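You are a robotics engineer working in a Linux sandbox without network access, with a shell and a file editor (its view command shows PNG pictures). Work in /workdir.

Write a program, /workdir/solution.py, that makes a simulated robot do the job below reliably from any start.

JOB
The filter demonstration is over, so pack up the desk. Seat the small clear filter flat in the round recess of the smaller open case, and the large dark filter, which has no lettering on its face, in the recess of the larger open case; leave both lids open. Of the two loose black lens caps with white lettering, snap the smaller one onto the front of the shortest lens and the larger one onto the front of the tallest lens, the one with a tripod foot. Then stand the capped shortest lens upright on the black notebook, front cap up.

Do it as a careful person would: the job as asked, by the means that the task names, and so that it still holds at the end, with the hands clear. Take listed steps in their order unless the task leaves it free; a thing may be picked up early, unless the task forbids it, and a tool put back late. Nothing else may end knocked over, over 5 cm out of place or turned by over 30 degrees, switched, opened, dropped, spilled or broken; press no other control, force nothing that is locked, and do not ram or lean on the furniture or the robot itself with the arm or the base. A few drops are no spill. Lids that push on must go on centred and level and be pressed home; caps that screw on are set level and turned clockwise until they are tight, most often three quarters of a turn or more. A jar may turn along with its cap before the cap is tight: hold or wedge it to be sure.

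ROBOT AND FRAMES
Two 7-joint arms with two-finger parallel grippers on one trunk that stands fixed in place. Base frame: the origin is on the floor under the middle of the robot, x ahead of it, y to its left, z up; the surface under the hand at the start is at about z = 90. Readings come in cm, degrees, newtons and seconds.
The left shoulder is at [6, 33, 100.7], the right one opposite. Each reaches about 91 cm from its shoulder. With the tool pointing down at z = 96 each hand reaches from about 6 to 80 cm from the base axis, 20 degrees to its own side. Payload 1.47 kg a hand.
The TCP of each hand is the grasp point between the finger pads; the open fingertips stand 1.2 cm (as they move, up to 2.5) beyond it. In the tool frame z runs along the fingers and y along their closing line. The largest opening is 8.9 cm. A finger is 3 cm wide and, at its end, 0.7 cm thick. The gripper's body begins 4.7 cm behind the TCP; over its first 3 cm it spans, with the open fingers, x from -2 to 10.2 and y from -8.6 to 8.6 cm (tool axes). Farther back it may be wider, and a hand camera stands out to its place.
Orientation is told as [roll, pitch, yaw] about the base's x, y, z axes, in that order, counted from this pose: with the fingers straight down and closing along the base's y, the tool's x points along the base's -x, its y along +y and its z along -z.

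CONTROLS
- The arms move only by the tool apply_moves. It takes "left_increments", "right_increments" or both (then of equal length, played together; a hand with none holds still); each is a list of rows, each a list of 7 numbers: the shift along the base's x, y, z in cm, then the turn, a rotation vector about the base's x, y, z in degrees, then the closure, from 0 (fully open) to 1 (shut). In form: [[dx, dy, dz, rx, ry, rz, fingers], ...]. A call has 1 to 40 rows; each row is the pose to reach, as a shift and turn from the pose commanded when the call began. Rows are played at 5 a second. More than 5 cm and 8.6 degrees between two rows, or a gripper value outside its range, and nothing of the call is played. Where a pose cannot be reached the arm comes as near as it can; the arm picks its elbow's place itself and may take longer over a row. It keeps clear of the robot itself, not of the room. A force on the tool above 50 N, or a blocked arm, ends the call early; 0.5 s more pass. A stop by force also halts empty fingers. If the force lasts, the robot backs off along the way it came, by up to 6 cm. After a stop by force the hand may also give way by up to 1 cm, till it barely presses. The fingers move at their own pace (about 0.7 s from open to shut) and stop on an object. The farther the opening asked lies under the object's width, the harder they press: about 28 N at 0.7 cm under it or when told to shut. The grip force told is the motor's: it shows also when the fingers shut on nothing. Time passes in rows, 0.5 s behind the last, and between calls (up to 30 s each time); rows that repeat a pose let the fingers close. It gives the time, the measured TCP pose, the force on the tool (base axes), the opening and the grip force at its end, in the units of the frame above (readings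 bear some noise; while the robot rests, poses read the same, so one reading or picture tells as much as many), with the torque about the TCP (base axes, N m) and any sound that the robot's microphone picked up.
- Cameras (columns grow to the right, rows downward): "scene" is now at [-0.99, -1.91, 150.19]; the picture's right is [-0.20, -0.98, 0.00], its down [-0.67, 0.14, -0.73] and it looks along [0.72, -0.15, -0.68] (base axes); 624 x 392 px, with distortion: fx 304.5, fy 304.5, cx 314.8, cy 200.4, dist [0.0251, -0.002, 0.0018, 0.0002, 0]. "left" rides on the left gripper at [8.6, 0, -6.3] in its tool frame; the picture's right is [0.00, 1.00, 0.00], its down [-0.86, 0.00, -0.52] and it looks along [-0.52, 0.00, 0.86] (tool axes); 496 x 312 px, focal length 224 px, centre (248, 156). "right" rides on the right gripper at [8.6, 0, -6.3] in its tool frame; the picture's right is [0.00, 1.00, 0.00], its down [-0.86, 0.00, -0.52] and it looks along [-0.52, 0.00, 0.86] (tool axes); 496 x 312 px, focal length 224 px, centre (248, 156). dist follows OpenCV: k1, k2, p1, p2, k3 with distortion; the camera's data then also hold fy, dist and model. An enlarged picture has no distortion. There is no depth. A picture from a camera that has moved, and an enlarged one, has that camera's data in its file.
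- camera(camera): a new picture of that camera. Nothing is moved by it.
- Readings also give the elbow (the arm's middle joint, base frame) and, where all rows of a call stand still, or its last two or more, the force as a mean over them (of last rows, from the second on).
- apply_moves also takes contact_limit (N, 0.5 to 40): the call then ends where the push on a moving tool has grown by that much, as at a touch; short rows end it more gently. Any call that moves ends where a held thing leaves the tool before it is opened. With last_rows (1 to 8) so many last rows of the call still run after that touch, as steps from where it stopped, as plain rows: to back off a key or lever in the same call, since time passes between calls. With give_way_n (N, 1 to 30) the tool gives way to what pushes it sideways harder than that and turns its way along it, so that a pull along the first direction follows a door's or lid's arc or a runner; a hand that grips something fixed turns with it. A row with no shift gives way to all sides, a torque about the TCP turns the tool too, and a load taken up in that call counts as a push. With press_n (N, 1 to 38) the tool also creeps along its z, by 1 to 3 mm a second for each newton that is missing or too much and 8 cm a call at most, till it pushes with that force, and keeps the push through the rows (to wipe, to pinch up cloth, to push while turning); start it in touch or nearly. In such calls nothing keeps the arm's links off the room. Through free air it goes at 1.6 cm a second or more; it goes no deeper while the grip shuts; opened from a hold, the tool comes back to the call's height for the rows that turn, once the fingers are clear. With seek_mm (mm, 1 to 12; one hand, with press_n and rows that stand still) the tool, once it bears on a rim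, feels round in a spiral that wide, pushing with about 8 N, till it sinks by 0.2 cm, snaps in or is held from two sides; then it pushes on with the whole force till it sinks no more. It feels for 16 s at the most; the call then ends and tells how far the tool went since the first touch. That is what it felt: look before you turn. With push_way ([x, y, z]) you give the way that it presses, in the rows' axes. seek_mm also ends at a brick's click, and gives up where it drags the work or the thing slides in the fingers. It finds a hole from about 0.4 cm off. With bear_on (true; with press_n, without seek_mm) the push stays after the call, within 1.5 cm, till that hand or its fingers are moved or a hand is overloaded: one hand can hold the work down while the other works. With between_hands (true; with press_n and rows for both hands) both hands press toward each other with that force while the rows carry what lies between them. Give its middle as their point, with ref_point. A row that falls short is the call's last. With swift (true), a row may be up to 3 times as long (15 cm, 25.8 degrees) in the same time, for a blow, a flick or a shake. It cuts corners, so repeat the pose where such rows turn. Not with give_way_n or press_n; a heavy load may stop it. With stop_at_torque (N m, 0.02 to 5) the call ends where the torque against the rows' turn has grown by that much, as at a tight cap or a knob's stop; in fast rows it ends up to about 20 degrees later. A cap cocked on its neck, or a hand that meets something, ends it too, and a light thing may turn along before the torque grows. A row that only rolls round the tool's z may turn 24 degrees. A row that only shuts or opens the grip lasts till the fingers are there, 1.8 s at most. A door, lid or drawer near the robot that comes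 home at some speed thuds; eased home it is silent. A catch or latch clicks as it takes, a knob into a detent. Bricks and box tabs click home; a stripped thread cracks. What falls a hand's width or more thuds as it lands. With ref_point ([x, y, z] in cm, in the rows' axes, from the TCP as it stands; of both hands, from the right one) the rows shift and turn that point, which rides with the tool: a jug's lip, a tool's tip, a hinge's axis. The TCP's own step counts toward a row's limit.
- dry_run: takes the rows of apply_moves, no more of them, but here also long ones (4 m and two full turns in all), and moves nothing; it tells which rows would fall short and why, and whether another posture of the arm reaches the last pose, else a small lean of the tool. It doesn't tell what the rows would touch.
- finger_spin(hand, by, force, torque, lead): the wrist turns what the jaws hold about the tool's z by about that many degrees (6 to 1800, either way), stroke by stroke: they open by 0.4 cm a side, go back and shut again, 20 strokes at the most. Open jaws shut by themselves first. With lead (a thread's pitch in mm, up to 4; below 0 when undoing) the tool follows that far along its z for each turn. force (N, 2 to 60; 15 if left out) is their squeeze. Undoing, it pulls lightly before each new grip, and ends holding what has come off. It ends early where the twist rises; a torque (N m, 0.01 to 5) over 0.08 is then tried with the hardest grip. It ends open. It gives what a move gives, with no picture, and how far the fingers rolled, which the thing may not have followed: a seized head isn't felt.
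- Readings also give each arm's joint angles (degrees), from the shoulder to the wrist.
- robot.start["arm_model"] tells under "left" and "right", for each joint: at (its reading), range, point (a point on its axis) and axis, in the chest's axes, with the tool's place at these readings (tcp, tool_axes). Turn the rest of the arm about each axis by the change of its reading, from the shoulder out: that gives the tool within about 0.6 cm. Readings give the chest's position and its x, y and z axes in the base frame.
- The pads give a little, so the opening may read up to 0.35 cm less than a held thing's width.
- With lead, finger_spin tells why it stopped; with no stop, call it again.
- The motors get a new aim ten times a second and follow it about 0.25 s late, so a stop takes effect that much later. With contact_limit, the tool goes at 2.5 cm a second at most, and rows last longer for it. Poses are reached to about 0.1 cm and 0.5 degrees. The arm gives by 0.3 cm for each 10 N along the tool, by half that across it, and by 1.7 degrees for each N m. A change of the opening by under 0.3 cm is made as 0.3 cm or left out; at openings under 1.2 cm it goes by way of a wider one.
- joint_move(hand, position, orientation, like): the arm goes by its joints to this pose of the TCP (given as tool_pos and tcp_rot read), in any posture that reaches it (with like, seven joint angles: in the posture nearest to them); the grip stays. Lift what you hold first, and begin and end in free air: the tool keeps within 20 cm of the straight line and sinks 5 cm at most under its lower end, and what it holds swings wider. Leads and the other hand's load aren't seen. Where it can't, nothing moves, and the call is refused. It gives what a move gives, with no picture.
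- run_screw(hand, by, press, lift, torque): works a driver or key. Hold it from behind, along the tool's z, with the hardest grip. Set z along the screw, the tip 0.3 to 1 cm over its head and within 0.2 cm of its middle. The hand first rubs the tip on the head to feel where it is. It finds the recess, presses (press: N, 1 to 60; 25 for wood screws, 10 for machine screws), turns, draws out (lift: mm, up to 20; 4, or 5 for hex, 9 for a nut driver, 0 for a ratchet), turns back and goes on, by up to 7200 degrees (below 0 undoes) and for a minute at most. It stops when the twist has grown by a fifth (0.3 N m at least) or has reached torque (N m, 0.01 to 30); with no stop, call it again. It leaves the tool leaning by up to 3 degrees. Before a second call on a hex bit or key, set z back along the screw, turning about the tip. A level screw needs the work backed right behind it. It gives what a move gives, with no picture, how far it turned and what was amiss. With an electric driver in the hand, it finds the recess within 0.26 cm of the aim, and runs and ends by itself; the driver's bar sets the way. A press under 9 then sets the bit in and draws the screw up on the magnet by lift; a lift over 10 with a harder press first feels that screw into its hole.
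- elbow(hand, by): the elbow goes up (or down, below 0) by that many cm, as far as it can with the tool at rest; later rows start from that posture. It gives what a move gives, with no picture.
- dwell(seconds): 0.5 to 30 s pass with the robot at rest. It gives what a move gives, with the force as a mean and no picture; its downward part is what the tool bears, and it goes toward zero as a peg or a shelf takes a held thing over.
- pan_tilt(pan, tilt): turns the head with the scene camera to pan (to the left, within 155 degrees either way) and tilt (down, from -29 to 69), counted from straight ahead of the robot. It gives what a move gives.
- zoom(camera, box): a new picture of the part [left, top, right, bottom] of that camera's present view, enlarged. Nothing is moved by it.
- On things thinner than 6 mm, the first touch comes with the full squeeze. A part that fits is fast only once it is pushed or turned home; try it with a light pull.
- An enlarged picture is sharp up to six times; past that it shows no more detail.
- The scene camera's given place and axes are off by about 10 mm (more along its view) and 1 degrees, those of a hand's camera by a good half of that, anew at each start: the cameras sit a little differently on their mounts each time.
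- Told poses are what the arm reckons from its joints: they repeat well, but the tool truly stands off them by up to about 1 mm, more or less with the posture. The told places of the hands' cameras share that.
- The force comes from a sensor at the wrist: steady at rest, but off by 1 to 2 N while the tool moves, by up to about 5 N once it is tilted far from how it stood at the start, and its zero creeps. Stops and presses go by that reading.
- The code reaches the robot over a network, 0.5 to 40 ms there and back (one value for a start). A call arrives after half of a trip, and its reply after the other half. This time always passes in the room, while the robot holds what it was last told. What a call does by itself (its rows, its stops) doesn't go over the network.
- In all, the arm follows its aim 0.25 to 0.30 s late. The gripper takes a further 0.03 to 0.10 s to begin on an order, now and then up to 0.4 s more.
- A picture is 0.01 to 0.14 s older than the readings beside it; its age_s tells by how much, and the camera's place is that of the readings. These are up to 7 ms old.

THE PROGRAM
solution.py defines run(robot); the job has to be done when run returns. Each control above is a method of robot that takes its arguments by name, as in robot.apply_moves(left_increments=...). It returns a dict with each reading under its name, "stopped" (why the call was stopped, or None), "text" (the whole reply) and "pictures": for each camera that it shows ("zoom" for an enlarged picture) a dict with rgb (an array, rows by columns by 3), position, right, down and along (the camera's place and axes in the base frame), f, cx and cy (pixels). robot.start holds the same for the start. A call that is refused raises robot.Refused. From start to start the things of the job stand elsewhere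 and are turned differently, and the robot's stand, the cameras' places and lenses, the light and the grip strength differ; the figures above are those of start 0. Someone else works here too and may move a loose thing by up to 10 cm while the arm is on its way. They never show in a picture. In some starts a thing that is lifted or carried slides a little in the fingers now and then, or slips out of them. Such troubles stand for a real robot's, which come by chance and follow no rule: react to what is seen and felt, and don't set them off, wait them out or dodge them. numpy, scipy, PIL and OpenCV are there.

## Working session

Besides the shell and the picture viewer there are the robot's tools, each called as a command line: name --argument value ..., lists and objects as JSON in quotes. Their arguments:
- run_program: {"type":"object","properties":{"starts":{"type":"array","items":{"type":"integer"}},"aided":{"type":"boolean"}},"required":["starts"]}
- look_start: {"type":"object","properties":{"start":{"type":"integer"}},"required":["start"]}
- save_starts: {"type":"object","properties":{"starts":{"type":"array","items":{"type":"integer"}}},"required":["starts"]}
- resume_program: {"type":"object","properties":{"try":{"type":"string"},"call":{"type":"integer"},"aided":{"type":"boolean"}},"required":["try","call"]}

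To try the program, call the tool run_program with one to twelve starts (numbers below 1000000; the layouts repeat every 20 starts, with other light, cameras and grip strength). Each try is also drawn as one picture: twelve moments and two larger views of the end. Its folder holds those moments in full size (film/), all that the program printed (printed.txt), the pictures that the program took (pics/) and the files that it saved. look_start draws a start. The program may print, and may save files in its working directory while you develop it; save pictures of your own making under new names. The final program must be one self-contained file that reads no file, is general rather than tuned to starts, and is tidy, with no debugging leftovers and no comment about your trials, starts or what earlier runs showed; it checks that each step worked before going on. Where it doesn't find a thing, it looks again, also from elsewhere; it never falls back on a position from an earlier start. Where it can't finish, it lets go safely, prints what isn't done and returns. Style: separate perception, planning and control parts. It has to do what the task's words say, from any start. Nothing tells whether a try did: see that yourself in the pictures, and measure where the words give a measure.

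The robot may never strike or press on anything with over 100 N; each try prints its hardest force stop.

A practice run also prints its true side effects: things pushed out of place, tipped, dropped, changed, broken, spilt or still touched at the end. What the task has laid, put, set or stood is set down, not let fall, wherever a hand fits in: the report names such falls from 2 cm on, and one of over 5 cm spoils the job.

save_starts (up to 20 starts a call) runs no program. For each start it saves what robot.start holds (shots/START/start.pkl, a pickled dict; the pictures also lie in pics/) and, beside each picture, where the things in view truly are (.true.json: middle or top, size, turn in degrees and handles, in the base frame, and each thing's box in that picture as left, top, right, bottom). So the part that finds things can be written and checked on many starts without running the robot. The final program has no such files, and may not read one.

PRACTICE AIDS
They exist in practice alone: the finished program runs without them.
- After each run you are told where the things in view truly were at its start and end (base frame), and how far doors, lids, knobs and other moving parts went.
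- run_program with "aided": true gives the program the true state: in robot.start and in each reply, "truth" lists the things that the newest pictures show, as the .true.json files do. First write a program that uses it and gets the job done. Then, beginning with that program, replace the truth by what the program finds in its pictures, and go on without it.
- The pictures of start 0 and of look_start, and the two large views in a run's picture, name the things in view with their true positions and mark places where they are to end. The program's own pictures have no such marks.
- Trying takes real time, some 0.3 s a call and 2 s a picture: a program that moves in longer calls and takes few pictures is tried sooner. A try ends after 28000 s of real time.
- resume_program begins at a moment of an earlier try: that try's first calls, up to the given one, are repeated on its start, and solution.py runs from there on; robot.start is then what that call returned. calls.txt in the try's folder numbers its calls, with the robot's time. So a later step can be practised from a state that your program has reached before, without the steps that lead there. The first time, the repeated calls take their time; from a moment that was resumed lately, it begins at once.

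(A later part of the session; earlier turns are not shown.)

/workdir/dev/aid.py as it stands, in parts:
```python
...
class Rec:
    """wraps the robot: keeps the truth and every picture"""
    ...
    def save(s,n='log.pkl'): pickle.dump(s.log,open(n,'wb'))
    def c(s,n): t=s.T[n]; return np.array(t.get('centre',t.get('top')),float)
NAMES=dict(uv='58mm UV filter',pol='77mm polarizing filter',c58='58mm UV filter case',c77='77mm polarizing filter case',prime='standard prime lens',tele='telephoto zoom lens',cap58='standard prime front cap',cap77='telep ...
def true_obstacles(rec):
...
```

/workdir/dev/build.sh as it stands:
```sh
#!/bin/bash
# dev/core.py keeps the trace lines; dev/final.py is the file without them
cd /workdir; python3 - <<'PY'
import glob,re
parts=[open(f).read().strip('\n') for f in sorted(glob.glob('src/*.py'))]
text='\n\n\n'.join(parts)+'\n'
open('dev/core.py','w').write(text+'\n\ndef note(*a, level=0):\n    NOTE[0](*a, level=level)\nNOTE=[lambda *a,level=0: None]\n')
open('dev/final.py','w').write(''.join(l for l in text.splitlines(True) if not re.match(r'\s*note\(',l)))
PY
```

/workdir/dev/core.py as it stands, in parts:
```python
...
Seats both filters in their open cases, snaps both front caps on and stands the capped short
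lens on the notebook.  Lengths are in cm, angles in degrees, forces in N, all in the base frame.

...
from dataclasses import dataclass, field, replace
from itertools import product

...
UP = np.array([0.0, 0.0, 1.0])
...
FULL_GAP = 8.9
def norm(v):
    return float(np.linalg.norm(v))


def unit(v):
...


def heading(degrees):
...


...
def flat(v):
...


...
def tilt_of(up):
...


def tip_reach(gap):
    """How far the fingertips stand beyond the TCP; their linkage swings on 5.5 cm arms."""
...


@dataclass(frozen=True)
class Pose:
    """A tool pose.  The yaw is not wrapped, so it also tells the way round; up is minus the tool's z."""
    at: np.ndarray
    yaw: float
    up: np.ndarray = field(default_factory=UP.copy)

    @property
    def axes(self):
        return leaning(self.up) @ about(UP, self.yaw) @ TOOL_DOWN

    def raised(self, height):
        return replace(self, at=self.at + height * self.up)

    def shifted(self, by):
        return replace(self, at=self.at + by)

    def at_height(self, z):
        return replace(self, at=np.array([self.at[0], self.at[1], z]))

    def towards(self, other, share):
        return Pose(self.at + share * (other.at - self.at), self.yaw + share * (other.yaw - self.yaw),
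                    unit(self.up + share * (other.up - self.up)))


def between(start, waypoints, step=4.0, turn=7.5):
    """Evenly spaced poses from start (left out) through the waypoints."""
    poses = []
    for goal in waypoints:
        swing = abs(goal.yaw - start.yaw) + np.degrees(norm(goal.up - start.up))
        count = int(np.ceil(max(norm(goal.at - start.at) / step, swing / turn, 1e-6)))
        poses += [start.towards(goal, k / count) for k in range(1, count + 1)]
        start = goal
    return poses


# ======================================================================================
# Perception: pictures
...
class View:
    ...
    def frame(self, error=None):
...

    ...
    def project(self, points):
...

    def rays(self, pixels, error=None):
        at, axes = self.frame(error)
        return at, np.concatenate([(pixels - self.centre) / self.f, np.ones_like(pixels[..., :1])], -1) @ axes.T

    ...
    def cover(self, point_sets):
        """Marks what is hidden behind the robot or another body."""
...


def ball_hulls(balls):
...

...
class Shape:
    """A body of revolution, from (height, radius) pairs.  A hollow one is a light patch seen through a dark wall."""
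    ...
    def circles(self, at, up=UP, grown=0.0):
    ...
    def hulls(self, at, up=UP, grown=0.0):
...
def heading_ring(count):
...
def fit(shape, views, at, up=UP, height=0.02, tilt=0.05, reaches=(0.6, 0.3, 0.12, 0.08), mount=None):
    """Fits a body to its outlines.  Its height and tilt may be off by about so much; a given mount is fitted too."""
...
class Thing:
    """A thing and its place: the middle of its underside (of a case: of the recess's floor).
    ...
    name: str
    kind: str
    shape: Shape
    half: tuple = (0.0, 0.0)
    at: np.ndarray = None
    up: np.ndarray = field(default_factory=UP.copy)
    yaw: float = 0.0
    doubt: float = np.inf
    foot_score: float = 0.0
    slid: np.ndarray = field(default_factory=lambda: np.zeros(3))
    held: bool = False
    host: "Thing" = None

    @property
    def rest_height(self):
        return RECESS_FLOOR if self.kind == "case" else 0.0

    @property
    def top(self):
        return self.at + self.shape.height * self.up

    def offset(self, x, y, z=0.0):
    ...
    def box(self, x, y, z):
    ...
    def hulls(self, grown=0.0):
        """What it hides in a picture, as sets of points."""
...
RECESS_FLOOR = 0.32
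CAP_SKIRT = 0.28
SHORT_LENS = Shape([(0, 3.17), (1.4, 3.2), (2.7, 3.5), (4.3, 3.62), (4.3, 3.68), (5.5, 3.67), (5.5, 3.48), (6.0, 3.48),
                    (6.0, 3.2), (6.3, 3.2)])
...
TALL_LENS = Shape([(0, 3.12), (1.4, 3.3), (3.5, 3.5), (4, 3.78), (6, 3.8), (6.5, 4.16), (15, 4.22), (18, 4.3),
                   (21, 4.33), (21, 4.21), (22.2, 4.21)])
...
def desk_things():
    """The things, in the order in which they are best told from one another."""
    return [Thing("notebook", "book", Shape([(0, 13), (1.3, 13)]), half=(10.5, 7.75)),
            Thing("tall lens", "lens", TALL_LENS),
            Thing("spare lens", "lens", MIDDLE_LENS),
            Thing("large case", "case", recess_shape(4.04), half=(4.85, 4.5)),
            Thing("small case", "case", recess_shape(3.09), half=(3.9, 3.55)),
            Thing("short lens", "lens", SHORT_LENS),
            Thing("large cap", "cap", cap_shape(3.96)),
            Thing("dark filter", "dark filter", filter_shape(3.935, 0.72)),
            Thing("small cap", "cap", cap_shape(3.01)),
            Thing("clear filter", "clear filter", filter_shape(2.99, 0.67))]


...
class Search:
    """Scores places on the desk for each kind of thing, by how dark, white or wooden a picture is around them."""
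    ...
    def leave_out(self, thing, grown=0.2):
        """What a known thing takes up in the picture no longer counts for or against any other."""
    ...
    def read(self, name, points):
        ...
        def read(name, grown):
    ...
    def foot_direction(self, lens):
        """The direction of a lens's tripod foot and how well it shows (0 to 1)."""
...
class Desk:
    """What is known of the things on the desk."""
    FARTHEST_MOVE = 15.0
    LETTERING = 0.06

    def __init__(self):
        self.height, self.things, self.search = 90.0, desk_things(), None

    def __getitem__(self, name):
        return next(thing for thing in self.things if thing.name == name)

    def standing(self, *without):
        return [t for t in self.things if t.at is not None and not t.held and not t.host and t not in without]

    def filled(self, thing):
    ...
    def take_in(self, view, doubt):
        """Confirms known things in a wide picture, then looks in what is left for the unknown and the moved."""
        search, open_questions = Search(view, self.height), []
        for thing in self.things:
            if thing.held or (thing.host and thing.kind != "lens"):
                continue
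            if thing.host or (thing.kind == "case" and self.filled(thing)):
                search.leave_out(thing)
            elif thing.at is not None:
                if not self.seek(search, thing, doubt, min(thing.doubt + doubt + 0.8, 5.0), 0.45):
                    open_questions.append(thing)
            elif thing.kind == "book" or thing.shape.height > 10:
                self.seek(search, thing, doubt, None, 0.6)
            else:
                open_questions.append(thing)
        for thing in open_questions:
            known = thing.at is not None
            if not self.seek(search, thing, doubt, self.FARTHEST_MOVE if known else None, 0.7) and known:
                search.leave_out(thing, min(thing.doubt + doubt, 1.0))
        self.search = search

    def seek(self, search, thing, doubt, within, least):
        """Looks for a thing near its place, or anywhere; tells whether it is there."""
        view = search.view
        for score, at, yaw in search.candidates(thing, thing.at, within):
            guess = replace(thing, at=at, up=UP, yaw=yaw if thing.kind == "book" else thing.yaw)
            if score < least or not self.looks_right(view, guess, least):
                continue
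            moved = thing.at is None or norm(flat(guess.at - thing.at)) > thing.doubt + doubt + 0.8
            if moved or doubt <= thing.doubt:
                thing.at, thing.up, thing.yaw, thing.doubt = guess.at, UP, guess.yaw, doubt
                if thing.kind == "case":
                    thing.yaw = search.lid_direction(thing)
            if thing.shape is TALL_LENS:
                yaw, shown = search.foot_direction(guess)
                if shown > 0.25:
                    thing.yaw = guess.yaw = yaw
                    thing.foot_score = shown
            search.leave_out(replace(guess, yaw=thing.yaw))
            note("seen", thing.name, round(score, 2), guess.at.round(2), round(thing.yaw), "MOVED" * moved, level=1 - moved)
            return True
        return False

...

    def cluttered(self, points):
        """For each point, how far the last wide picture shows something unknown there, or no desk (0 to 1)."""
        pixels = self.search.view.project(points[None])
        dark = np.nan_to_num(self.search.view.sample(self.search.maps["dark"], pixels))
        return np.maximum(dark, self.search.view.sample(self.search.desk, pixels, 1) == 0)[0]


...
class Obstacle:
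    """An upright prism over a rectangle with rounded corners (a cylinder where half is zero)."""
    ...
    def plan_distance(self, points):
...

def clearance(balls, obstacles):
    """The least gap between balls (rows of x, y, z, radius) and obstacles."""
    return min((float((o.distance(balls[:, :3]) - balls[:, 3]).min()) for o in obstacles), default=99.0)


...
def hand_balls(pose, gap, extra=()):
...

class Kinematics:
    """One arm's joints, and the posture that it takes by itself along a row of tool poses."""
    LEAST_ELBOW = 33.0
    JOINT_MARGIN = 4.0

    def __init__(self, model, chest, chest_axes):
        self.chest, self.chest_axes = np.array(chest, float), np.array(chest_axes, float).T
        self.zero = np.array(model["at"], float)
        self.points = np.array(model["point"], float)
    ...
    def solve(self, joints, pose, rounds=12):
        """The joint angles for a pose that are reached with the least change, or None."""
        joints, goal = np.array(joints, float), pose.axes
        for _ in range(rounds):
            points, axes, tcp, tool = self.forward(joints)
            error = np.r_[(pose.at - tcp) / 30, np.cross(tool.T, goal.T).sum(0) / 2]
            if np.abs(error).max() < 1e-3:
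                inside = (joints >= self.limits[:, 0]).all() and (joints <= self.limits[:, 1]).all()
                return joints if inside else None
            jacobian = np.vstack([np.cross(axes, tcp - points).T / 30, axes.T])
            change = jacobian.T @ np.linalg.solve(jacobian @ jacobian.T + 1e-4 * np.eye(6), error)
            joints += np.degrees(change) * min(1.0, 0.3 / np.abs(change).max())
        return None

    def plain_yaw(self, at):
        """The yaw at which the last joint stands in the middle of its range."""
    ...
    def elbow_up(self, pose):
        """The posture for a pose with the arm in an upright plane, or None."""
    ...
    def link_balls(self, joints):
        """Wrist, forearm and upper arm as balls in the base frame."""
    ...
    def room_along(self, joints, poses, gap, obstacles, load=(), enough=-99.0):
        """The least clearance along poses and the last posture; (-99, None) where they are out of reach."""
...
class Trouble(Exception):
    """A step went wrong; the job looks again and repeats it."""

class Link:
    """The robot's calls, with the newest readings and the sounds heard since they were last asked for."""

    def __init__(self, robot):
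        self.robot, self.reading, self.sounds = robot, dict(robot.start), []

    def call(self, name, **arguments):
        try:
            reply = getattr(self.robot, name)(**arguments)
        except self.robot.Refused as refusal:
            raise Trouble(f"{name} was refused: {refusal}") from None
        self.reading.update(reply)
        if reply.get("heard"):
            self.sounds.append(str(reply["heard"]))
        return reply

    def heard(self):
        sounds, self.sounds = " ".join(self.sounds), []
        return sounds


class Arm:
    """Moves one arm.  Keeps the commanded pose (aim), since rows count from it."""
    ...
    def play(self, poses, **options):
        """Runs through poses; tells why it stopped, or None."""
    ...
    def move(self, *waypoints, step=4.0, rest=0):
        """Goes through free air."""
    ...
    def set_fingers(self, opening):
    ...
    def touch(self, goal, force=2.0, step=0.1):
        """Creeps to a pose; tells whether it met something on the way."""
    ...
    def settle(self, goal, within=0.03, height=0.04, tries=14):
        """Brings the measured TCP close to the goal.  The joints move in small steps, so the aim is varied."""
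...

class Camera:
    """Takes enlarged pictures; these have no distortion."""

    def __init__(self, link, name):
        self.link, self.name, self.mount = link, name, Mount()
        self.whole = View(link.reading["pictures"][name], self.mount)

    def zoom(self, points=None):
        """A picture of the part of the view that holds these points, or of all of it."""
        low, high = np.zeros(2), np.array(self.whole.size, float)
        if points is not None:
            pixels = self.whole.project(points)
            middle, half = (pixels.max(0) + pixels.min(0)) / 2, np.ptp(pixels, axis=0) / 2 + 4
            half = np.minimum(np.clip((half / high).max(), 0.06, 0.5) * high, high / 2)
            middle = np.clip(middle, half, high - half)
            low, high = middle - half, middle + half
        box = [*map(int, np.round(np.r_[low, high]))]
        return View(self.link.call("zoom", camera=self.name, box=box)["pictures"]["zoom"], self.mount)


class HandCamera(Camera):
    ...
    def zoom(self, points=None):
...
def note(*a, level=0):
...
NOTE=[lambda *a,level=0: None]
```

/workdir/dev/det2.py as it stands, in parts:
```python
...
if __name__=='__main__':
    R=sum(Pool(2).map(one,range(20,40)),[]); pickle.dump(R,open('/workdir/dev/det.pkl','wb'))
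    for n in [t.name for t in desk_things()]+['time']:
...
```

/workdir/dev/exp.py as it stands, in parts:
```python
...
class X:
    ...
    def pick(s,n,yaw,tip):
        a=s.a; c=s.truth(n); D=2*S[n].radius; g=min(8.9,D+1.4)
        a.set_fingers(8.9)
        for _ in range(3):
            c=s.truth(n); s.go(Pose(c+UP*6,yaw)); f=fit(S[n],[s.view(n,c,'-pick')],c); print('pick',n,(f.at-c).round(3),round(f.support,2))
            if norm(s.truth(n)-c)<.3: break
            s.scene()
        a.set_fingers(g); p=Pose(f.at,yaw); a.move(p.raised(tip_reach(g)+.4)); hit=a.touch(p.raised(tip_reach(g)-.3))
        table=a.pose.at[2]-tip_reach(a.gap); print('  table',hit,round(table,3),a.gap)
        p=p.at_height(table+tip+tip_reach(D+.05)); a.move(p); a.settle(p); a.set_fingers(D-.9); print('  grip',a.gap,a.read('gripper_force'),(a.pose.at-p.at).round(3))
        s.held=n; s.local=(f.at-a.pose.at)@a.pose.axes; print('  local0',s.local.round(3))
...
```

```bash
cd /workdir; python3 - <<'E'
import re
p='src/c_plan.py'; s=open(p).read()
s=s.replace('''def clearance(balls, obstacles):''','''def obstacles_of(thing):
    """Prisms around a thing, grown by the doubt about its place."""
    (a, b), base = thing.half, thing.at[2] - thing.rest_height

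    def prism(x, y, top, radius=0.0, half=(0.0, 0.0)):
        middle = thing.offset(x, y)
        slope = norm(thing.up[:2]) * (radius + max(half)) - (middle - thing.at) @ thing.up
        return Obstacle(middle, base + top + slope, radius + thing.doubt, half, thing.yaw)

    if thing.kind == "case":
        return [prism(0, 0, 0.7, half=(a, b)), prism(1.5 * a, 0, 1.15, half=(a / 2 + 0.15, b)),
                prism(2.5 * a, 0, 1.5, half=(a / 2, b))]
    if thing.kind == "book":
        return [prism(0, 0, thing.shape.height, half=(a, b))]
    prisms = [prism(0, 0, thing.shape.height + CAP_HEIGHT * (thing.kind == "lens"), thing.shape.radius)]
    if thing.shape is TALL_LENS:
        prisms += [prism(5.6, 0, 8.2, 0.2, (2.1, 1.1)), prism(7.4, 0, 14.1, 0.2, (0.3, 1.8)), prism(0, 4.6, 8.0, 0.9)]
    return prisms


def footprint(thing):
    """Points that cover what a flat thing takes up on the desk."""
    if thing.kind != "case":
        return np.vstack([thing.at + share * thing.shape.radius * heading_ring(24) for share in (0.5, 1)])
    a, b = thing.half
    return thing.box(np.linspace(-a, 3 * a, 21), np.linspace(-b, b, 9), [0])


def clearance(balls, obstacles):''')
s=s.replace('''class Kinematics:''','''@dataclass(frozen=True)
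class Grip:
    """Where a thing sits in the hand: the middle of its underside and its up, both in the tool frame."""
    at: np.ndarray
    up: np.ndarray

    @classmethod
    def measured(cls, pose, at, up):
        return cls((at - pose.at) @ pose.axes, up @ pose.axes)

    @classmethod
    def planned(cls, gap, tips, lean=0.0):
        """The fingers lean about their closing line, and their lowest corner is so high above the underside."""
        up = np.array([np.sin(np.radians(lean)), 0, -np.cos(np.radians(lean))])
        contact = np.array([-np.clip(lean / 10, -0.9, 0.9), 0, tip_reach(gap)])
        corner = np.array([-1.5 * np.sign(lean), 0, tip_reach(gap)])
        return cls(contact + ((corner - contact) @ up - tips) * up, up)

    def thing_at(self, pose):
        return pose.at + pose.axes @ self.at, pose.axes @ self.up

    def tool_pose(self, at, up, yaw):
        """The tool pose with a given yaw that brings the thing to a place."""
        pose = Pose(at, yaw, up)
        for _ in range(6):
            pose = replace(pose, up=unit(pose.up + up - pose.axes @ self.up))
        return pose.shifted(-pose.axes @ self.at)

    def balls(self, shape):
        """The held thing as balls in the tool frame."""
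        across = np.cross([0, 1, 0], self.up)
        disc = heading_ring(20) @ [across, np.cross(self.up, across), self.up]
        return np.array([(*(self.at + z * self.up + (shape.radius - 0.3) * spoke), 0.4)
                         for z in np.arange(0.4, shape.height, 1.5) for spoke in disc])


class Kinematics:''')
s=s.replace('''            joints += np.degrees(change) * min(1.0, 0.3 / np.abs(change).max())
''','''            joints += np.degrees(change) * min(1.0, 0.3 / np.abs(change).max())
            if joints[3] < self.LEAST_ELBOW - 15:
                break
''')
s+='''

HOVER = 3.4


@dataclass(frozen=True)
class Station:
    """A tool pose at which the fingers work, and how good it is."""
    merit: float
    grip: Grip
    pose: Pose


class Planner:
    """Chooses from where one hand looks, how it takes hold and which way it travels."""
    LEAST_ROOM = 0.7
    TRAVEL_ROOM = 2.0

    def __init__(self, kinematics, desk, view_from):
        self.kinematics, self.desk, self.view_from = kinematics, desk, view_from

    def tall(self, *without):
        return [o for t in self.desk.present(*without) if t.kind == "lens" for o in obstacles_of(t)]

    def low(self, *without):
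        return [o for t in self.desk.present(*without) if t.kind != "lens" and not t.host for o in obstacles_of(t)]

    def distance(self, at):
        return norm(flat(at - self.kinematics.shoulder))

    def station(self, grip, at, up, gap, without, yaw=None, turn_cost=0.003, extra=(), spin_step=10):
        """The best way to bring a grip to a place (and on by the extra shifts), or None where there is no room.

        The fingers keep off the things that are not left out; they may come down on a lid if need be."""
        tall, low, plain = self.tall(*without), self.low(*without), self.kinematics.plain_yaw(at)
        lids = [o for thing in without if thing and thing.kind == "case" for o in obstacles_of(thing)[1:]]
        yaw, options = plain if yaw is None else yaw, []
        for spin in np.arange(-160, 161, spin_step):
            pose = grip.tool_pose(at, up, plain + spin)
            poses = [pose] + [pose.shifted(shift) for shift in extra]
            balls = np.vstack([hand_balls(p, gap) for p in poses])
            room, beside = clearance(balls, tall), clearance(balls, low)
            if room >= self.LEAST_ROOM and beside >= 0:
                merit = min(room, 3.0) + 2 * min(beside, 0.6) + 4 * np.clip(clearance(balls, lids), -0.2, 0.05)
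                options.append((merit - abs(spin) / 400 - turn_cost * abs(pose.yaw - yaw), poses))
        for merit, poses in sorted(options, key=lambda option: -option[0]):
            joints = self.kinematics.elbow_up(poses[0])
            poses = poses + [poses[0].raised(HOVER / 2), poses[0].raised(HOVER)]
            if joints is not None and self.kinematics.room_along(joints, poses, gap, tall)[0] >= self.LEAST_ROOM:
                return Station(merit, grip, poses[0])
        return None

    def pick_station(self, thing, lean, yaw=None, turn_cost=0.003):
        grip = Grip.planned(2 * thing.shape.radius, TIP_HEIGHT[thing.kind] - abs(lean) / 200, lean)
        return self.station(grip, thing.at, thing.up, open_gap(thing), [thing], yaw, turn_cost)

    def put_station(self, thing, grip, host, yaw=None):
        """A lens is held by a ring that turns, so it is best not turned on the way."""
        return self.station(grip, *seat_of(host), 2 * thing.shape.radius + RELEASE, [thing, host], yaw,
                            0.1 if thing.kind == "lens" else 0.003)

    def transfer(self, thing, host, leans):
        """The station for picking up a thing that lets it be put on its host, with the merit of both, or None."""
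        options = []
        for lean in leans:
            pick = self.pick_station(thing, lean)
            put = pick and self.put_station(thing, pick.grip, host, pick.pose.yaw)
            if put:
                pick = self.pick_station(thing, lean, put.pose.yaw, 0.1) if thing.kind == "lens" else pick
                options.append(replace(pick, merit=min(pick.merit, put.merit) - abs(lean) / 5))
        return max(options, key=lambda option: option.merit, default=None)

    def viewpoints(self, thing, yaw, gap, load=(), heights=(7, 11, 17, 25), margin=1.5):
        """Tool poses from which the camera has a thing in plain view; those near a yaw and a height come first."""
        plain, tall = self.kinematics.plain_yaw(thing.top), self.tall()
        outline = thing.top + (thing.shape.radius + margin) * heading_ring(16)
        yaw = plain + np.clip(yaw - plain, -160, 160)
        options = [(abs(turn) / 25 + rank + abs(x + 2) / 6 + abs(y) / 5, yaw + turn, height, x, y)
                   for turn in range(-320, 321, 20) if abs(yaw + turn - plain) <= 160
                   for rank, height in enumerate(heights) for x in (-2, -7, 4) for y in (0, -6, 6)]
        for _, yaw, height, x, y in sorted(options):
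            pose = Pose(thing.top + height * UP, yaw)
            pose = pose.shifted(pose.axes @ [x, y, 0])
            balls, view = hand_balls(pose, gap, load), self.view_from(pose)
            if clearance(balls, tall) < self.TRAVEL_ROOM or (abs(view.project(outline) - view.centre) > view.centre).any():
                continue
            rays = view.at + np.linspace(0.15, 0.97, 16)[:, None, None] * (outline - view.at)
            hidden = (np.linalg.norm(rays[..., None, :] - balls[:, :3], axis=-1) < balls[:, 3] + 0.1).any(-1)
            hidden |= np.any([o.distance(rays) < 0 for o in self.tall(thing)], axis=0)
            if hidden.any(0).mean() < 0.3 and self.kinematics.elbow_up(pose) is not None:
                yield pose

    def high_pose(self, at, height=34.0, lean=0.0, farthest=45.0):
        """A pose well above everything, in the direction of a place; leaning out, the camera looks straight down."""
        shoulder = self.kinematics.shoulder
        out = unit(flat(at - shoulder))
        at = flat(shoulder) + out * np.clip(self.distance(at) - 5, 27, farthest) + (self.desk.height + height) * UP
        return Pose(at, self.kinematics.plain_yaw(at), unit(UP - np.tan(np.radians(lean)) * out))

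    def within_reach(self, pose):
        inward = unit(flat(self.kinematics.shoulder - pose.at))
        drawn_in = (pose.shifted(step * inward) for step in range(0, 30, 3))
        return next((p for p in drawn_in if self.kinematics.elbow_up(p) is not None), pose)

    def routes(self, start, goal, loaded):
        """Ways between two poses in the order of preference.  What is carried stays low, an empty hand goes high."""
        short = norm(flat(goal.at - start.at)) < 10
        least = self.desk.height + (0 if loaded or short else 11.0)

        def over(z):
            return [self.within_reach(start.at_height(z)), self.within_reach(goal.at_height(z)), goal]

        level = max(start.at[2], goal.at[2], least)
        yield over(level)
        if not loaded:
            yield over(max(level, self.desk.height + 28))
        first, last = (self.within_reach(p.at_height(max(p.at[2], least))) for p in (start, goal))
        vias = [end.at + r * spoke for end in (start, goal) for r in (5, 10, 16, 24) for spoke in heading_ring(12)]
        for via in sorted(vias, key=lambda at: norm(flat(at - start.at)) + norm(flat(at - goal.at))):
            yield [first, replace(first, at=via).at_height(first.at[2]), replace(last, at=via).at_height(last.at[2]),
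                   last, goal]
        yield over(max(level, self.desk.height + 29))

    def route(self, joints, start, goal, gap, load=()):
        """Waypoints that keep clear of the lenses, or None."""
        tall = self.tall()
        ends = min(clearance(hand_balls(pose, gap, load), tall) for pose in (start, goal))
        need = min(self.TRAVEL_ROOM, ends - 0.15)
        for waypoints in self.routes(start, goal, len(load) > 0):
            poses = between(start, waypoints, 2.0, 8.0)
            if all(clearance(hand_balls(pose, gap, load), tall) >= need for pose in poses):
                if self.kinematics.room_along(joints, poses, gap, tall, load, need)[0] >= need:
                    return waypoints
        return None

    def room_around(self, thing):
        """The least gap between a flat thing's footprint and each other thing's."""
        points = footprint(thing)
        return np.array([min(o.plan_distance(points).min() + other.doubt
                             for o in obstacles_of(other)[:1 if other.kind == "lens" else None])
                         for other in self.desk.standing() if other.name != thing.name])

    def free_spot(self, thing, grip, near):
        """A bare place on the desk where a thing can be set down, as a host without height, or None."""
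        places = self.desk.search.places(2.0, near, 30.0)
        reach, others = thing.shape.radius + 2.5, self.tall() + self.low(thing)
        for at in sorted(places, key=lambda place: norm(flat(place - near))):
            around = np.vstack([at + share * reach * heading_ring(16) for share in (0.3, 0.7, 1)])
            if min(o.plan_distance(at) for o in others) > reach and self.desk.cluttered(around).max() < 0.5:
                spot = Thing("bare desk", "desk", Shape([(0, reach), (0, reach)]), at=at, doubt=0.0)
                station = self.put_station(thing, grip, spot)
                if station and station.merit > 3:
                    return spot
        return None


TIP_HEIGHT = {"clear filter": 0.33, "dark filter": 0.35, "cap": 0.4, "lens": 4.45}
RELEASE = 0.5


def open_gap(thing):
    return min(FULL_GAP, 2 * thing.shape.radius + 1.4)


def seat_of(host):
    """Where the underside of a thing belongs on its host, and which way is up there."""
    return host.at + dict(case=0.0, lens=host.shape.height - CAP_SKIRT).get(host.kind, host.shape.height) * host.up, host.up
'''
open(p,'w').write(s)

p='src/b2_things.py'; s=open(p).read()
s=s.replace("CAP_SKIRT = 0.28\n","CAP_SKIRT, CAP_HEIGHT = 0.28, 0.45\n")
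s=s.replace('''    def standing(self, *without):
        return [t for t in self.things if t.at is not None and not t.held and not t.host and t not in without]
''','''    def present(self, *without):
        return [t for t in self.things if t.at is not None and not t.held and t not in without]

    def standing(self, *without):
        return [t for t in self.present(*without) if not t.host]
''')
s=s.replace('''        """Confirms known things in a wide picture, then looks in what is left for the unknown and the moved."""
        search, open_questions = Search(view, self.height), []
''','''        """Confirms known things in a wide picture, then looks in what is left for the unknown and the moved."""
        search, open_questions, self.seen = Search(view, self.height), [], []
''')
s=s.replace("self.height, self.things, self.search = 90.0, desk_things(), None","self.height, self.things, self.search, self.seen = 90.0, desk_things(), None, []")
s=s.replace('''            moved = thing.at is None or norm''','''            if not view.shows(np.vstack(guess.hulls())):
                doubt = max(doubt, self.PARTLY_SEEN)
            moved = thing.at is None or norm''')
s=s.replace("    LETTERING = 0.06\n","    PARTLY_SEEN = 3.5\n    LETTERING = 0.06\n")
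s=s.replace('''            search.leave_out(replace(guess, yaw=thing.yaw))
''','''            search.leave_out(replace(guess, yaw=thing.yaw))
            self.seen.append(thing)
''')
s=s.replace('''                yaw, shown = search.foot_direction(guess)
                if shown > 0.25:
                    thing.yaw = guess.yaw = yaw
                    thing.foot_score = shown
''','''                yaw, shown = search.foot_direction(guess)
                if shown > 0.25 and (moved or doubt <= thing.doubt):
                    thing.yaw = yaw
''').replace("    foot_score: float = 0.0\n","")
open(p,'w').write(s)

p='src/b1_views.py'; s=open(p).read()
s=s.replace('''    def rays(self, pixels, error=None):''','''    def shows(self, points):
        return bool((np.abs(self.project(points) - self.centre) < self.centre).all())

    def rays(self, pixels, error=None):''').replace("\n\n\n\n@dataclass","\n\n\n@dataclass")
open(p,'w').write(s)
p='src/c_plan.py'; s=open(p).read()
s=s.replace("(abs(view.project(outline) - view.centre) > view.centre).any()","not view.shows(outline)")
open(p,'w').write(s)
p='src/d_control.py'; s=open(p).read(); s=s.replace("\n\n\n\nclass Camera","\n\n\nclass Camera"); open(p,'w').write(s)
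E
cat > src/e_hand.py <<'E'
class Hand:
    """One arm with its camera, and the skills that the job is made of."""
    TOUCH_GAP = 2.5

    def __init__(self, link, side, desk):
        self.link, self.side, self.desk, self.arm = link, side, desk, Arm(link, side)
        self.camera = HandCamera(link, self.arm)
        self.planner = Planner(self.arm.kinematics, desk, self.camera.from_pose)
        self.held, self.grip, self.calibrated, self.parked = None, None, False, False

    # ---- travelling ----

    @property
    def load(self):
        return self.grip.balls(self.held.shape) if self.held else ()

    @property
    def high(self):
        return self.arm.aim.at[2] > self.desk.height + 31.5

    def swing(self, pose):
        self.arm.swing(pose, self.arm.kinematics.elbow_up(pose))
        self.parked = False

    def visit(self, poses, tries=6):
        """Goes to the first of some poses to which there is a clear way."""
        arm = self.arm
        for goal in islice(poses, tries):
            if self.high and not self.held and goal.at[2] < arm.aim.at[2] - 3:
                above = self.planner.high_pose(goal.at, 33.0)
                self.swing(replace(above, yaw=goal.yaw))
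            waypoints = self.planner.route(arm.joints, arm.aim, goal, arm.gap, self.load)
            if waypoints:
                note("go", self.side, [(*w.at.round(1), round(w.yaw)) for w in waypoints], level=2)
                arm.move(*waypoints, rest=1)
                return
        raise Trouble(f"the {self.side} hand finds no clear way")

    def go(self, pose):
        self.visit([pose])

    def rise(self):
        if not self.high:
            here = self.arm.aim
            self.visit(replace(self.planner.high_pose(here.at + shift, 33.0), yaw=here.yaw)
                       for shift in np.vstack([np.zeros(3), 15 * heading_ring(5)]))

    def direction(self, outward):
        """A far place at an angle from straight ahead, counted towards this arm's side."""
        shoulder = self.arm.kinematics.shoulder
        return shoulder + 60 * heading(outward * np.sign(shoulder[1]))

    def park(self):
        if not self.parked:
            self.rise()
            self.swing(self.planner.high_pose(self.direction(85), 36.0, farthest=30.0))
            self.parked = True

    # ---- looking ----

    def picture(self, points=None):
        view = self.camera.zoom(points)
        if self.held:
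            view.cover(self.held.shape.hulls(*self.grip.thing_at(self.arm.pose), 0.4))
        return view

    def look_around(self):
        self.desk.take_in(self.picture(), 0.8 if self.calibrated else 1.5)

    def overview(self, at, farthest=45.0):
        self.rise()
        self.arm.set_fingers(FULL_GAP)
        self.swing(self.planner.high_pose(at, lean=25.0, farthest=farthest))
        self.look_around()

    def look_from(self, thing, yaw, **options):
        self.visit(self.planner.viewpoints(thing, yaw, self.arm.gap, self.load, **options))

    def close_up(self, thing):
        view = self.picture(np.vstack(thing.shape.circles(thing.at, thing.up, 1.2 + thing.doubt)))
        view.cover([hull for other in self.desk.present(thing) if other.kind == "lens" for hull in other.hulls(0.3)])
        return view

    def find_again(self, thing):
        """Looks for a thing that is not where it was, from here and from higher up."""
        note("lost", thing.name)
        thing.doubt = max(thing.doubt, 1.5)
        for turn in (None, 0, 120, -120):
            if turn is not None:
                self.look_from(thing, self.arm.kinematics.plain_yaw(thing.at) + turn, heights=(25, 17, 11), margin=4.0)
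            self.look_around()
            if thing in self.desk.seen:
                return
        thing.lost = True
        raise Trouble(f"the {thing.name} is not in sight")

    def measure(self, thing, yaw=None):
        """Fixes a round thing's pose from close up; the last picture is taken at the yaw given."""
        for _ in range(3):
            last = self.arm.kinematics.plain_yaw(thing.at) if yaw is None else yaw
            side = np.sign(self.arm.kinematics.plain_yaw(thing.at) - last + 1e-3)
            views = []
            for turn in (110 * side, 0):
                self.look_from(thing, last + turn)
                views.append(self.close_up(thing))
                if not self.desk.recognise(thing, views[-1]):
                    break
            else:
                if self.desk.fix_pose(thing, views):
                    return
            self.find_again(thing)
        raise Trouble(f"the {thing.name} could not be measured")

    def confirm(self, thing):
        """A last look before the hand comes down on a thing."""
        if not self.desk.fix_place(thing, self.close_up(thing)):
            self.find_again(thing)
            raise Moved(f"the {thing.name} has been moved")

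    def calibrate(self, target):
        """Finds the desk's height and how the camera sits on its mount, from a flat thing seen from all sides."""
        self.arm.set_fingers(FULL_GAP)
        for _ in range(3):
            views, plain = [], self.arm.kinematics.plain_yaw(target.at)
            for spin, heights in product((-120, 0, 120), ((15, 19, 25), (7, 10, 13))):
                self.look_from(target, plain + spin, heights=heights)
                views.append(self.close_up(target))
                if not self.desk.recognise(target, views[-1], settle=False):
                    break
            else:
                target.at[2] = self.feel_top(target) - target.shape.height
                found = fit(target.shape, views, target.at, reaches=(1.4, 0.9, 0.5, 0.3, 0.12, 0.08),
                            mount=self.camera.mount)
                note("calibrated", self.side, self.camera.mount.error.round(3), found.at.round(2), found.support)
                if found.support > 0.6:
                    target.at, target.doubt, self.calibrated = found.at, 0.3, True
                    self.desk.height = found.at[2] - target.rest_height
                    return
                self.camera.mount.error = np.zeros(6)
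                target.at[2] = self.desk.height + target.rest_height
            self.find_again(target)
        raise Trouble(f"the {self.side} camera could not be calibrated")

    # ---- feeling ----

    def feel(self, station, above, below):
        """How far above a station the tool meets something, or None."""
        self.arm.move(station.raised(above), step=2.0)
        self.arm.settle(station.raised(above), within=0.05, height=0.15)
        if self.arm.touch(station.raised(-below)):
            return float((self.arm.pose.at - station.at) @ UP / station.up[2])
        return None

    def feel_top(self, thing):
        """The height at which the fingertips meet the middle of a thing."""
        top = seat_of(thing)[0] if thing.kind == "case" else thing.top
        station = self.planner.station(Grip.planned(self.TOUCH_GAP, 0.0), top, UP, self.TOUCH_GAP, [thing], self.arm.aim.yaw)
        if not station:
            raise Trouble(f"there is no room to touch the {thing.name}")
        self.go(station.pose.raised(HOVER))
        self.arm.set_fingers(self.TOUCH_GAP)
        met = self.feel(station.pose, 1.5, 1.5)
        height = self.arm.pose.at[2] - tip_reach(self.arm.gap)
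        self.arm.move(station.pose.raised(HOVER))
        self.arm.set_fingers(FULL_GAP)
        if met is None:
            raise Trouble(f"the fingers did not meet the {thing.name}")
        return height - (top - thing.top)[2]

    # ---- taking and putting ----

    def pick(self, thing, station):
        arm, width, grip = self.arm, 2 * thing.shape.radius, station.grip
        arm.set_fingers(FULL_GAP)
        self.look_from(thing, station.pose.yaw)
        self.confirm(thing)
        pose = grip.tool_pose(thing.at, thing.up, station.pose.yaw)
        tips = TIP_HEIGHT[thing.kind]
        clear = thing.shape.height + CAP_HEIGHT + 0.2 - tips
        arm.set_fingers(open_gap(thing))
        self.go(pose.raised(max(HOVER, clear + 1)))
        if thing.kind != "lens" and self.desk.lies_flat(thing):
            to_desk = grip.tips + tip_reach(width) - tip_reach(arm.gap)
            met = self.feel(pose.raised(-to_desk), clear + to_desk, 0.3)
            note("desk touch", met)
            ready = met is not None and abs(met) < 0.25
            pose = pose.raised(met) if ready else pose
        else:
            met, ready = 0.0, self.feel(pose, clear, 0.0) is None
        if not ready:
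            arm.move(pose.raised(max(HOVER, clear + 1)))
            raise Trouble(f"the fingers did not get down beside the {thing.name}")
        arm.move(pose, step=1.0)
        arm.settle(pose)
        arm.set_fingers(width - 0.9)
        note("gripped", thing.name, arm.gap, arm.read("gripper_force"), (arm.pose.at - pose.at).round(2))
        if not -0.45 < arm.gap - width < 0.2:
            arm.set_fingers(open_gap(thing))
            arm.move(pose.raised(max(HOVER, clear + 1)))
            raise Trouble(f"the fingers missed the {thing.name}")
        self.held, thing.held, thing.host = thing, True, None
        self.grip = Grip.measured(arm.pose, thing.at + met * UP, thing.up)
        self.grip = replace(self.grip, at=self.grip.at * [1, 0, 1])
        arm.move(pose.raised(0.6), step=0.3)
        arm.move(pose.raised(HOVER), step=1.5, rest=1)
        self.check_grip()

    def check_grip(self):
        """Sees whether the held thing is still in the fingers, and how it sits there."""
        thing, pose = self.held, self.arm.pose
        if abs(self.arm.gap - 2 * thing.shape.radius) > 0.6:
            raise Trouble(f"the {thing.name} has slipped")
        if thing.kind == "lens":
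            return
        at, up = self.grip.thing_at(pose)
        view = self.camera.zoom(np.vstack(thing.shape.circles(at, up, 1.2)))
        same = fit(thing.shape, [view], at, up, reaches=(0.3, 0.12, 0.08))
        free = fit(thing.shape, [view], at, up, height=0.3, tilt=5.0)
        note("held", thing.name, ((same.at - at) @ pose.axes).round(2), round(same.support, 2), "free", ((free.at - at) @ pose.axes).round(2), np.degrees((free.up - up) @ pose.axes)[:2].round(1), round(free.support, 2), round(free.seen, 2))
        best = free if free.support > same.support + 0.15 else same
        if best.support > 0.5:
            self.grip = Grip.measured(pose, best.at, best.up)

    def lower_onto(self, host):
        """Carries the held thing to its host and lowers it; gives its pose there and how far above its seat it is."""
        thing, arm = self.held, self.arm
        for _ in range(3):
            station = self.planner.put_station(thing, self.grip, host, arm.aim.yaw)
            if not station:
                raise Trouble(f"there is no room to put the {thing.name} on the {host.name}")
            try:
                self.aim_at(host, station)
                break
            except Moved:
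                self.measure(host)
        else:
            raise Trouble(f"the {host.name} does not stay in place")
        self.check_grip()
        pose = self.grip.tool_pose(*seat_of(host), station.pose.yaw)
        self.go(pose.raised(HOVER))
        arm.move(pose.raised(0.7), step=1.5)
        arm.settle(pose.raised(0.7), height=0.1)
        met = self.feel(pose, 0.7, 0.4)
        note("lowered", thing.name, met, (arm.pose.at - pose.at).round(2))
        return pose, met

    def aim_at(self, host, station):
        if host.kind in ("case", "lens"):
            self.look_from(host, station.pose.yaw, heights=(5.5, 8, 11, 17))
            self.confirm(host)

    def let_go(self):
        """Opens the fingers a little, just off the surface."""
        thing, arm = self.held, self.arm
        thing.at, thing.up = self.grip.thing_at(arm.pose)
        self.held, thing.held, thing.doubt = None, False, 0.3
        arm.set_fingers(2 * thing.shape.radius + RELEASE)

    def draw_back(self, height=HOVER):
        self.arm.move(self.arm.aim.raised(0.8), step=0.4)
        self.arm.move(self.arm.aim.raised(height - 0.8), step=2.0)
E
python3 - <<'E'
p='/workdir/src/a_head.py'; s=open(p).read(); s=s.replace("from itertools import product","from itertools import islice, product"); open(p,'w').write(s)
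p='/workdir/src/d_control.py'; s=open(p).read(); s=s.replace('''class Link:''','''class Moved(Trouble):
    """A thing is no longer where it was measured."""


class Link:'''); open(p,'w').write(s)
p='/workdir/src/c_plan.py'; s=open(p).read()
s=s.replace('''    at: np.ndarray
    up: np.ndarray

    @classmethod
    def measured''','''    at: np.ndarray
    up: np.ndarray
    tips: float = 0.0

    @classmethod
    def measured''').replace("return cls(contact + ((corner - contact) @ up - tips) * up, up)","return cls(contact + ((corner - contact) @ up - tips) * up, up, tips)")
open(p,'w').write(s)
p='/workdir/src/b2_things.py'; s=open(p).read()
s=s.replace("    held: bool = False\n","    held: bool = False\n    lost: bool = False\n")
s=s.replace("            self.seen.append(thing)\n","            self.seen.append(thing)\n            thing.lost = False\n")
s=s.replace('''    def cluttered(self, points):''','''    def lies_flat(self, thing):
        return tilt_of(thing.up) < 1.5 and abs(thing.at[2] - self.height - thing.rest_height) < 0.2

    def recognise(self, thing, view, settle=True):
        """Whether a close picture shows a thing about where it should be; if so, it is put where it shows."""
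        found = fit(thing.shape, [view], thing.at, thing.up, 0.5, 4.0, (min(thing.doubt, 1.5) + 0.6, 0.6, 0.3, 0.15))
        note("recognise", thing.name, found.at.round(2), round(found.support, 2), round(found.seen, 2), level=1)
        if found.support < 0.5 or found.seen < 0.4:
            return False
        if settle:
            thing.at, thing.up, thing.doubt = found.at, found.up, min(thing.doubt, 0.5)
        return True

    def fix_pose(self, thing, views):
        """Fits place, height and tilt to close pictures from several sides."""
        found = fit(thing.shape, views, thing.at, thing.up, 0.5, 5.0)
        level = fit(thing.shape, views, flat(found.at) + (self.height + thing.rest_height) * UP)
        note("measured", thing, found, level)
        if thing.kind == "lens" or self.lies_flat(replace(thing, at=found.at, up=found.up)):
            found = level
        if found.support < 0.5:
            return False
        thing.at, thing.up, thing.doubt = found.at, found.up, 0.1
        return True

    def fix_place(self, thing, view):
        """Sharpens a measured thing's place by one more picture, unless it is no longer there."""
        found = fit(thing.shape, [view], thing.at, thing.up, reaches=(0.4, 0.15, 0.08))
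        note("confirmed", thing, found)
        if found.support < 0.5 or found.seen < 0.4 or norm(found.at - thing.at) > 0.4:
            return False
        thing.at = found.at
        return True

    def cluttered(self, points):''')
open(p,'w').write(s)
E
cat > src/f_job.py <<'E'
# ======================================================================================
# The job
# ======================================================================================

class Job:
    ATTEMPTS = 6

    def __init__(self, robot):
        self.link, self.desk = Link(robot), Desk()
        self.head = Camera(self.link, "scene")
        self.hands = [Hand(self.link, side, self.desk) for side in ("left", "right")]

    # ---- finding things ----

    def use(self, hand):
        """Only one hand works at a time; the other waits at its side."""
        for other in self.hands:
            if other is not hand:
                other.park()
        return hand

    def nearest_hand(self, at):
        return min(self.hands, key=lambda hand: hand.planner.distance(at) + 8 * hand.parked)

    def look_with_head(self):
        self.use(None)
        view = self.head.zoom()
        for hand in self.hands:
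            arm = hand.arm
            column = [(*(arm.kinematics.shoulder - drop * UP), 8.5) for drop in (0, 8, 16, 24)]
            view.cover(ball_hulls(np.vstack([arm.kinematics.link_balls(arm.joints),
                                             hand_balls(arm.pose, arm.gap)[::3], column])))
        self.desk.take_in(view, 3.5)

    def survey(self, *wanted):
        """Looks with the head, then with each hand from several places, till the wanted things are found."""
        def found():
            return all(thing.at is not None and not thing.lost for thing in wanted)

        if not found():
            self.look_with_head()
        for hand, (outward, radius) in product(self.hands, ((-35, 45), (5, 45), (45, 45), (70, 30), (-10, 30), (-60, 33))):
            if found():
                break
            self.use(hand).overview(hand.direction(outward), radius)
        return found()

    def ready(self, hand):
        """Puts a hand to work; the first time, its camera is calibrated."""
        self.use(hand)
        if not hand.calibrated:
            targets = [t for t in self.desk.standing() if t.kind != "book" and t.shape.height < 10 and not t.lost
                       and not self.desk.filled(t)]
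            target = min(targets, key=lambda t: abs(hand.planner.distance(t.at) - 42) + 25 * (t.kind != "cap"))
            hand.overview(target.at)
            hand.calibrate(target)
        return hand

    def measure(self, thing):
        hand = self.ready(self.nearest_hand(thing.at))
        hand.overview(thing.at)
        if thing.kind != "book":
            hand.measure(thing)
        if thing.kind == "case" or thing.shape is TALL_LENS:
            pass

    # ---- steps ----

    def fetch(self, thing, host):
        """Picks a thing up with the hand that can best take it to its host."""
        for part in (host, thing):
            self.measure(part)
        for leans in ((0,), (-8, 8, -14, 14)):
            options = [(station.merit - hand.parked, hand, station) for hand in self.hands
                       if (station := hand.planner.transfer(thing, host, leans))]
            if options:
                _, hand, station = max(options, key=lambda option: option[0])
                note("plan", hand.side, station)
                self.ready(hand).pick(thing, station)
                return hand
        raise Trouble(f"neither hand can take the {thing.name} to the {host.name}")

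    def seat(self, disc, case):
        hand = self.fetch(disc, case)
        pose, met = hand.lower_onto(case)
        hand.arm.move(hand.arm.aim.raised(0.06))
        hand.let_go()
        disc.host = case
        hand.draw_back()
        note("SEATED", disc, case, hand)

    def snap_on(self, cap, lens):
        hand = self.fetch(cap, lens)
        pose, met = hand.lower_onto(lens)
        arm = hand.arm
        self.link.heard()
        for _ in range(14):
            arm.play([arm.aim.raised(-0.1)] * 3)
            sound = self.link.heard()
            note("press", (arm.pose.at - pose.at).round(2), arm.read("force"), sound)
            if "snap" in sound or arm.read("force")[2] > 32:
                break
        arm.move(arm.pose.raised(0.0))
        hand.let_go()
        cap.host = lens
        hand.draw_back()

    def stand(self, lens, book):
        hand = self.fetch(lens, book)
        pose, met = hand.lower_onto(book)
        hand.let_go()
        lens.host = book
        hand.draw_back()

    def do(self):
        desk = self.desk
        self.survey(*[t for t in desk.things if t.name != "spare lens"])
        self.measure(desk["tall lens"])
        steps = [(self.seat, "clear filter", "small case"), (self.seat, "dark filter", "large case"),
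                 (self.snap_on, "small cap", "short lens"), (self.snap_on, "large cap", "tall lens"),
                 (self.stand, "short lens", "notebook")]
        for step, name, host in steps:
            for _ in range(2):
                try:
                    step(desk[name], desk[host])
                    break
                except Moved as trouble:
                    print(trouble)
        self.use(None)


def run(robot):
    Job(robot).do()
E
cat > dev/trace.py <<'E'
"""development runner: the program itself does not see the truth; the trace compares with it"""
import sys,time,pickle,traceback; sys.path.insert(0,'/workdir/dev')
import core
from core import *
from aid import Rec
TN={'notebook':'notebook','tall lens':'telephoto zoom lens','large case':'77mm polarizing filter case','small case':'58mm UV filter case','short lens':'standard prime lens','large cap':'telephoto zoom front cap','dark filter':'77mm polarizing filter','small cap':'standard prime front cap','clear filter':'58mm UV filter'}
def traced(robot,main=None,LEVEL=0):
    rec=Rec(robot); full=open('trace.txt','w')
    def tr(n):
        t=rec.T.get(TN.get(n)); return None if t is None else (np.array(t.get('top',t.get('centre')),float),t)
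    def hook(*a,level=0):
        out=[]; thing=None
        for x in a:
            if isinstance(x,Thing):
                thing=x; out.append(x.name); t=tr(x.name)
                if t: out.append(f"[true {t[0]} t{t[1].get('tilt')} z{t[1].get('foot_top_z',[0])[0]}]")
            elif isinstance(x,Fit):
                t=tr(thing.name) if thing else None; e=x.at-(flat(t[0]) if t else 0)
                out.append(f'({e[0]:.2f},{e[1]:.2f},{e[2]:.2f} t{tilt_of(x.up):.1f} s{x.support:.2f} v{x.seen:.2f})')
            elif isinstance(x,Station): out.append(f'(merit {x.merit:.2f} yaw {x.pose.yaw:.0f} lean {tilt_of(x.pose.up):.0f})')
            elif isinstance(x,Hand): pass
            elif isinstance(x,(float,np.floating)): out.append(f'{x:.2f}')
            else: out.append(str(x).replace('np.float64',''))
        line=f"{rec.last.get('time_s',0):.0f}s #{len(rec.log)} "+' '.join(out); print(line,file=full,flush=True)
        if level<=LEVEL: print(line)
    core.NOTE[0]=hook; t0=time.process_time()
    try: (main or core.run)(rec)
    except Exception: print(traceback.format_exc()[-1500:])
    finally:
        print('cpu',round(time.process_time()-t0),'pics',len(rec.log)); rec.save()
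E
cat > solution.py <<'E'
import sys; sys.path.insert(0,'/workdir/dev')
from trace_run import traced
def run(robot): traced(robot)
E
mv dev/trace.py dev/trace_run.py; dev/build.sh; cd dev; python3 -c "import core"; df -h /workdir | tail -1; du -sh /workdir/runs
```

```text
/dev/vda        252G  1.9G   80G   3% /
500M	/workdir/runs
```

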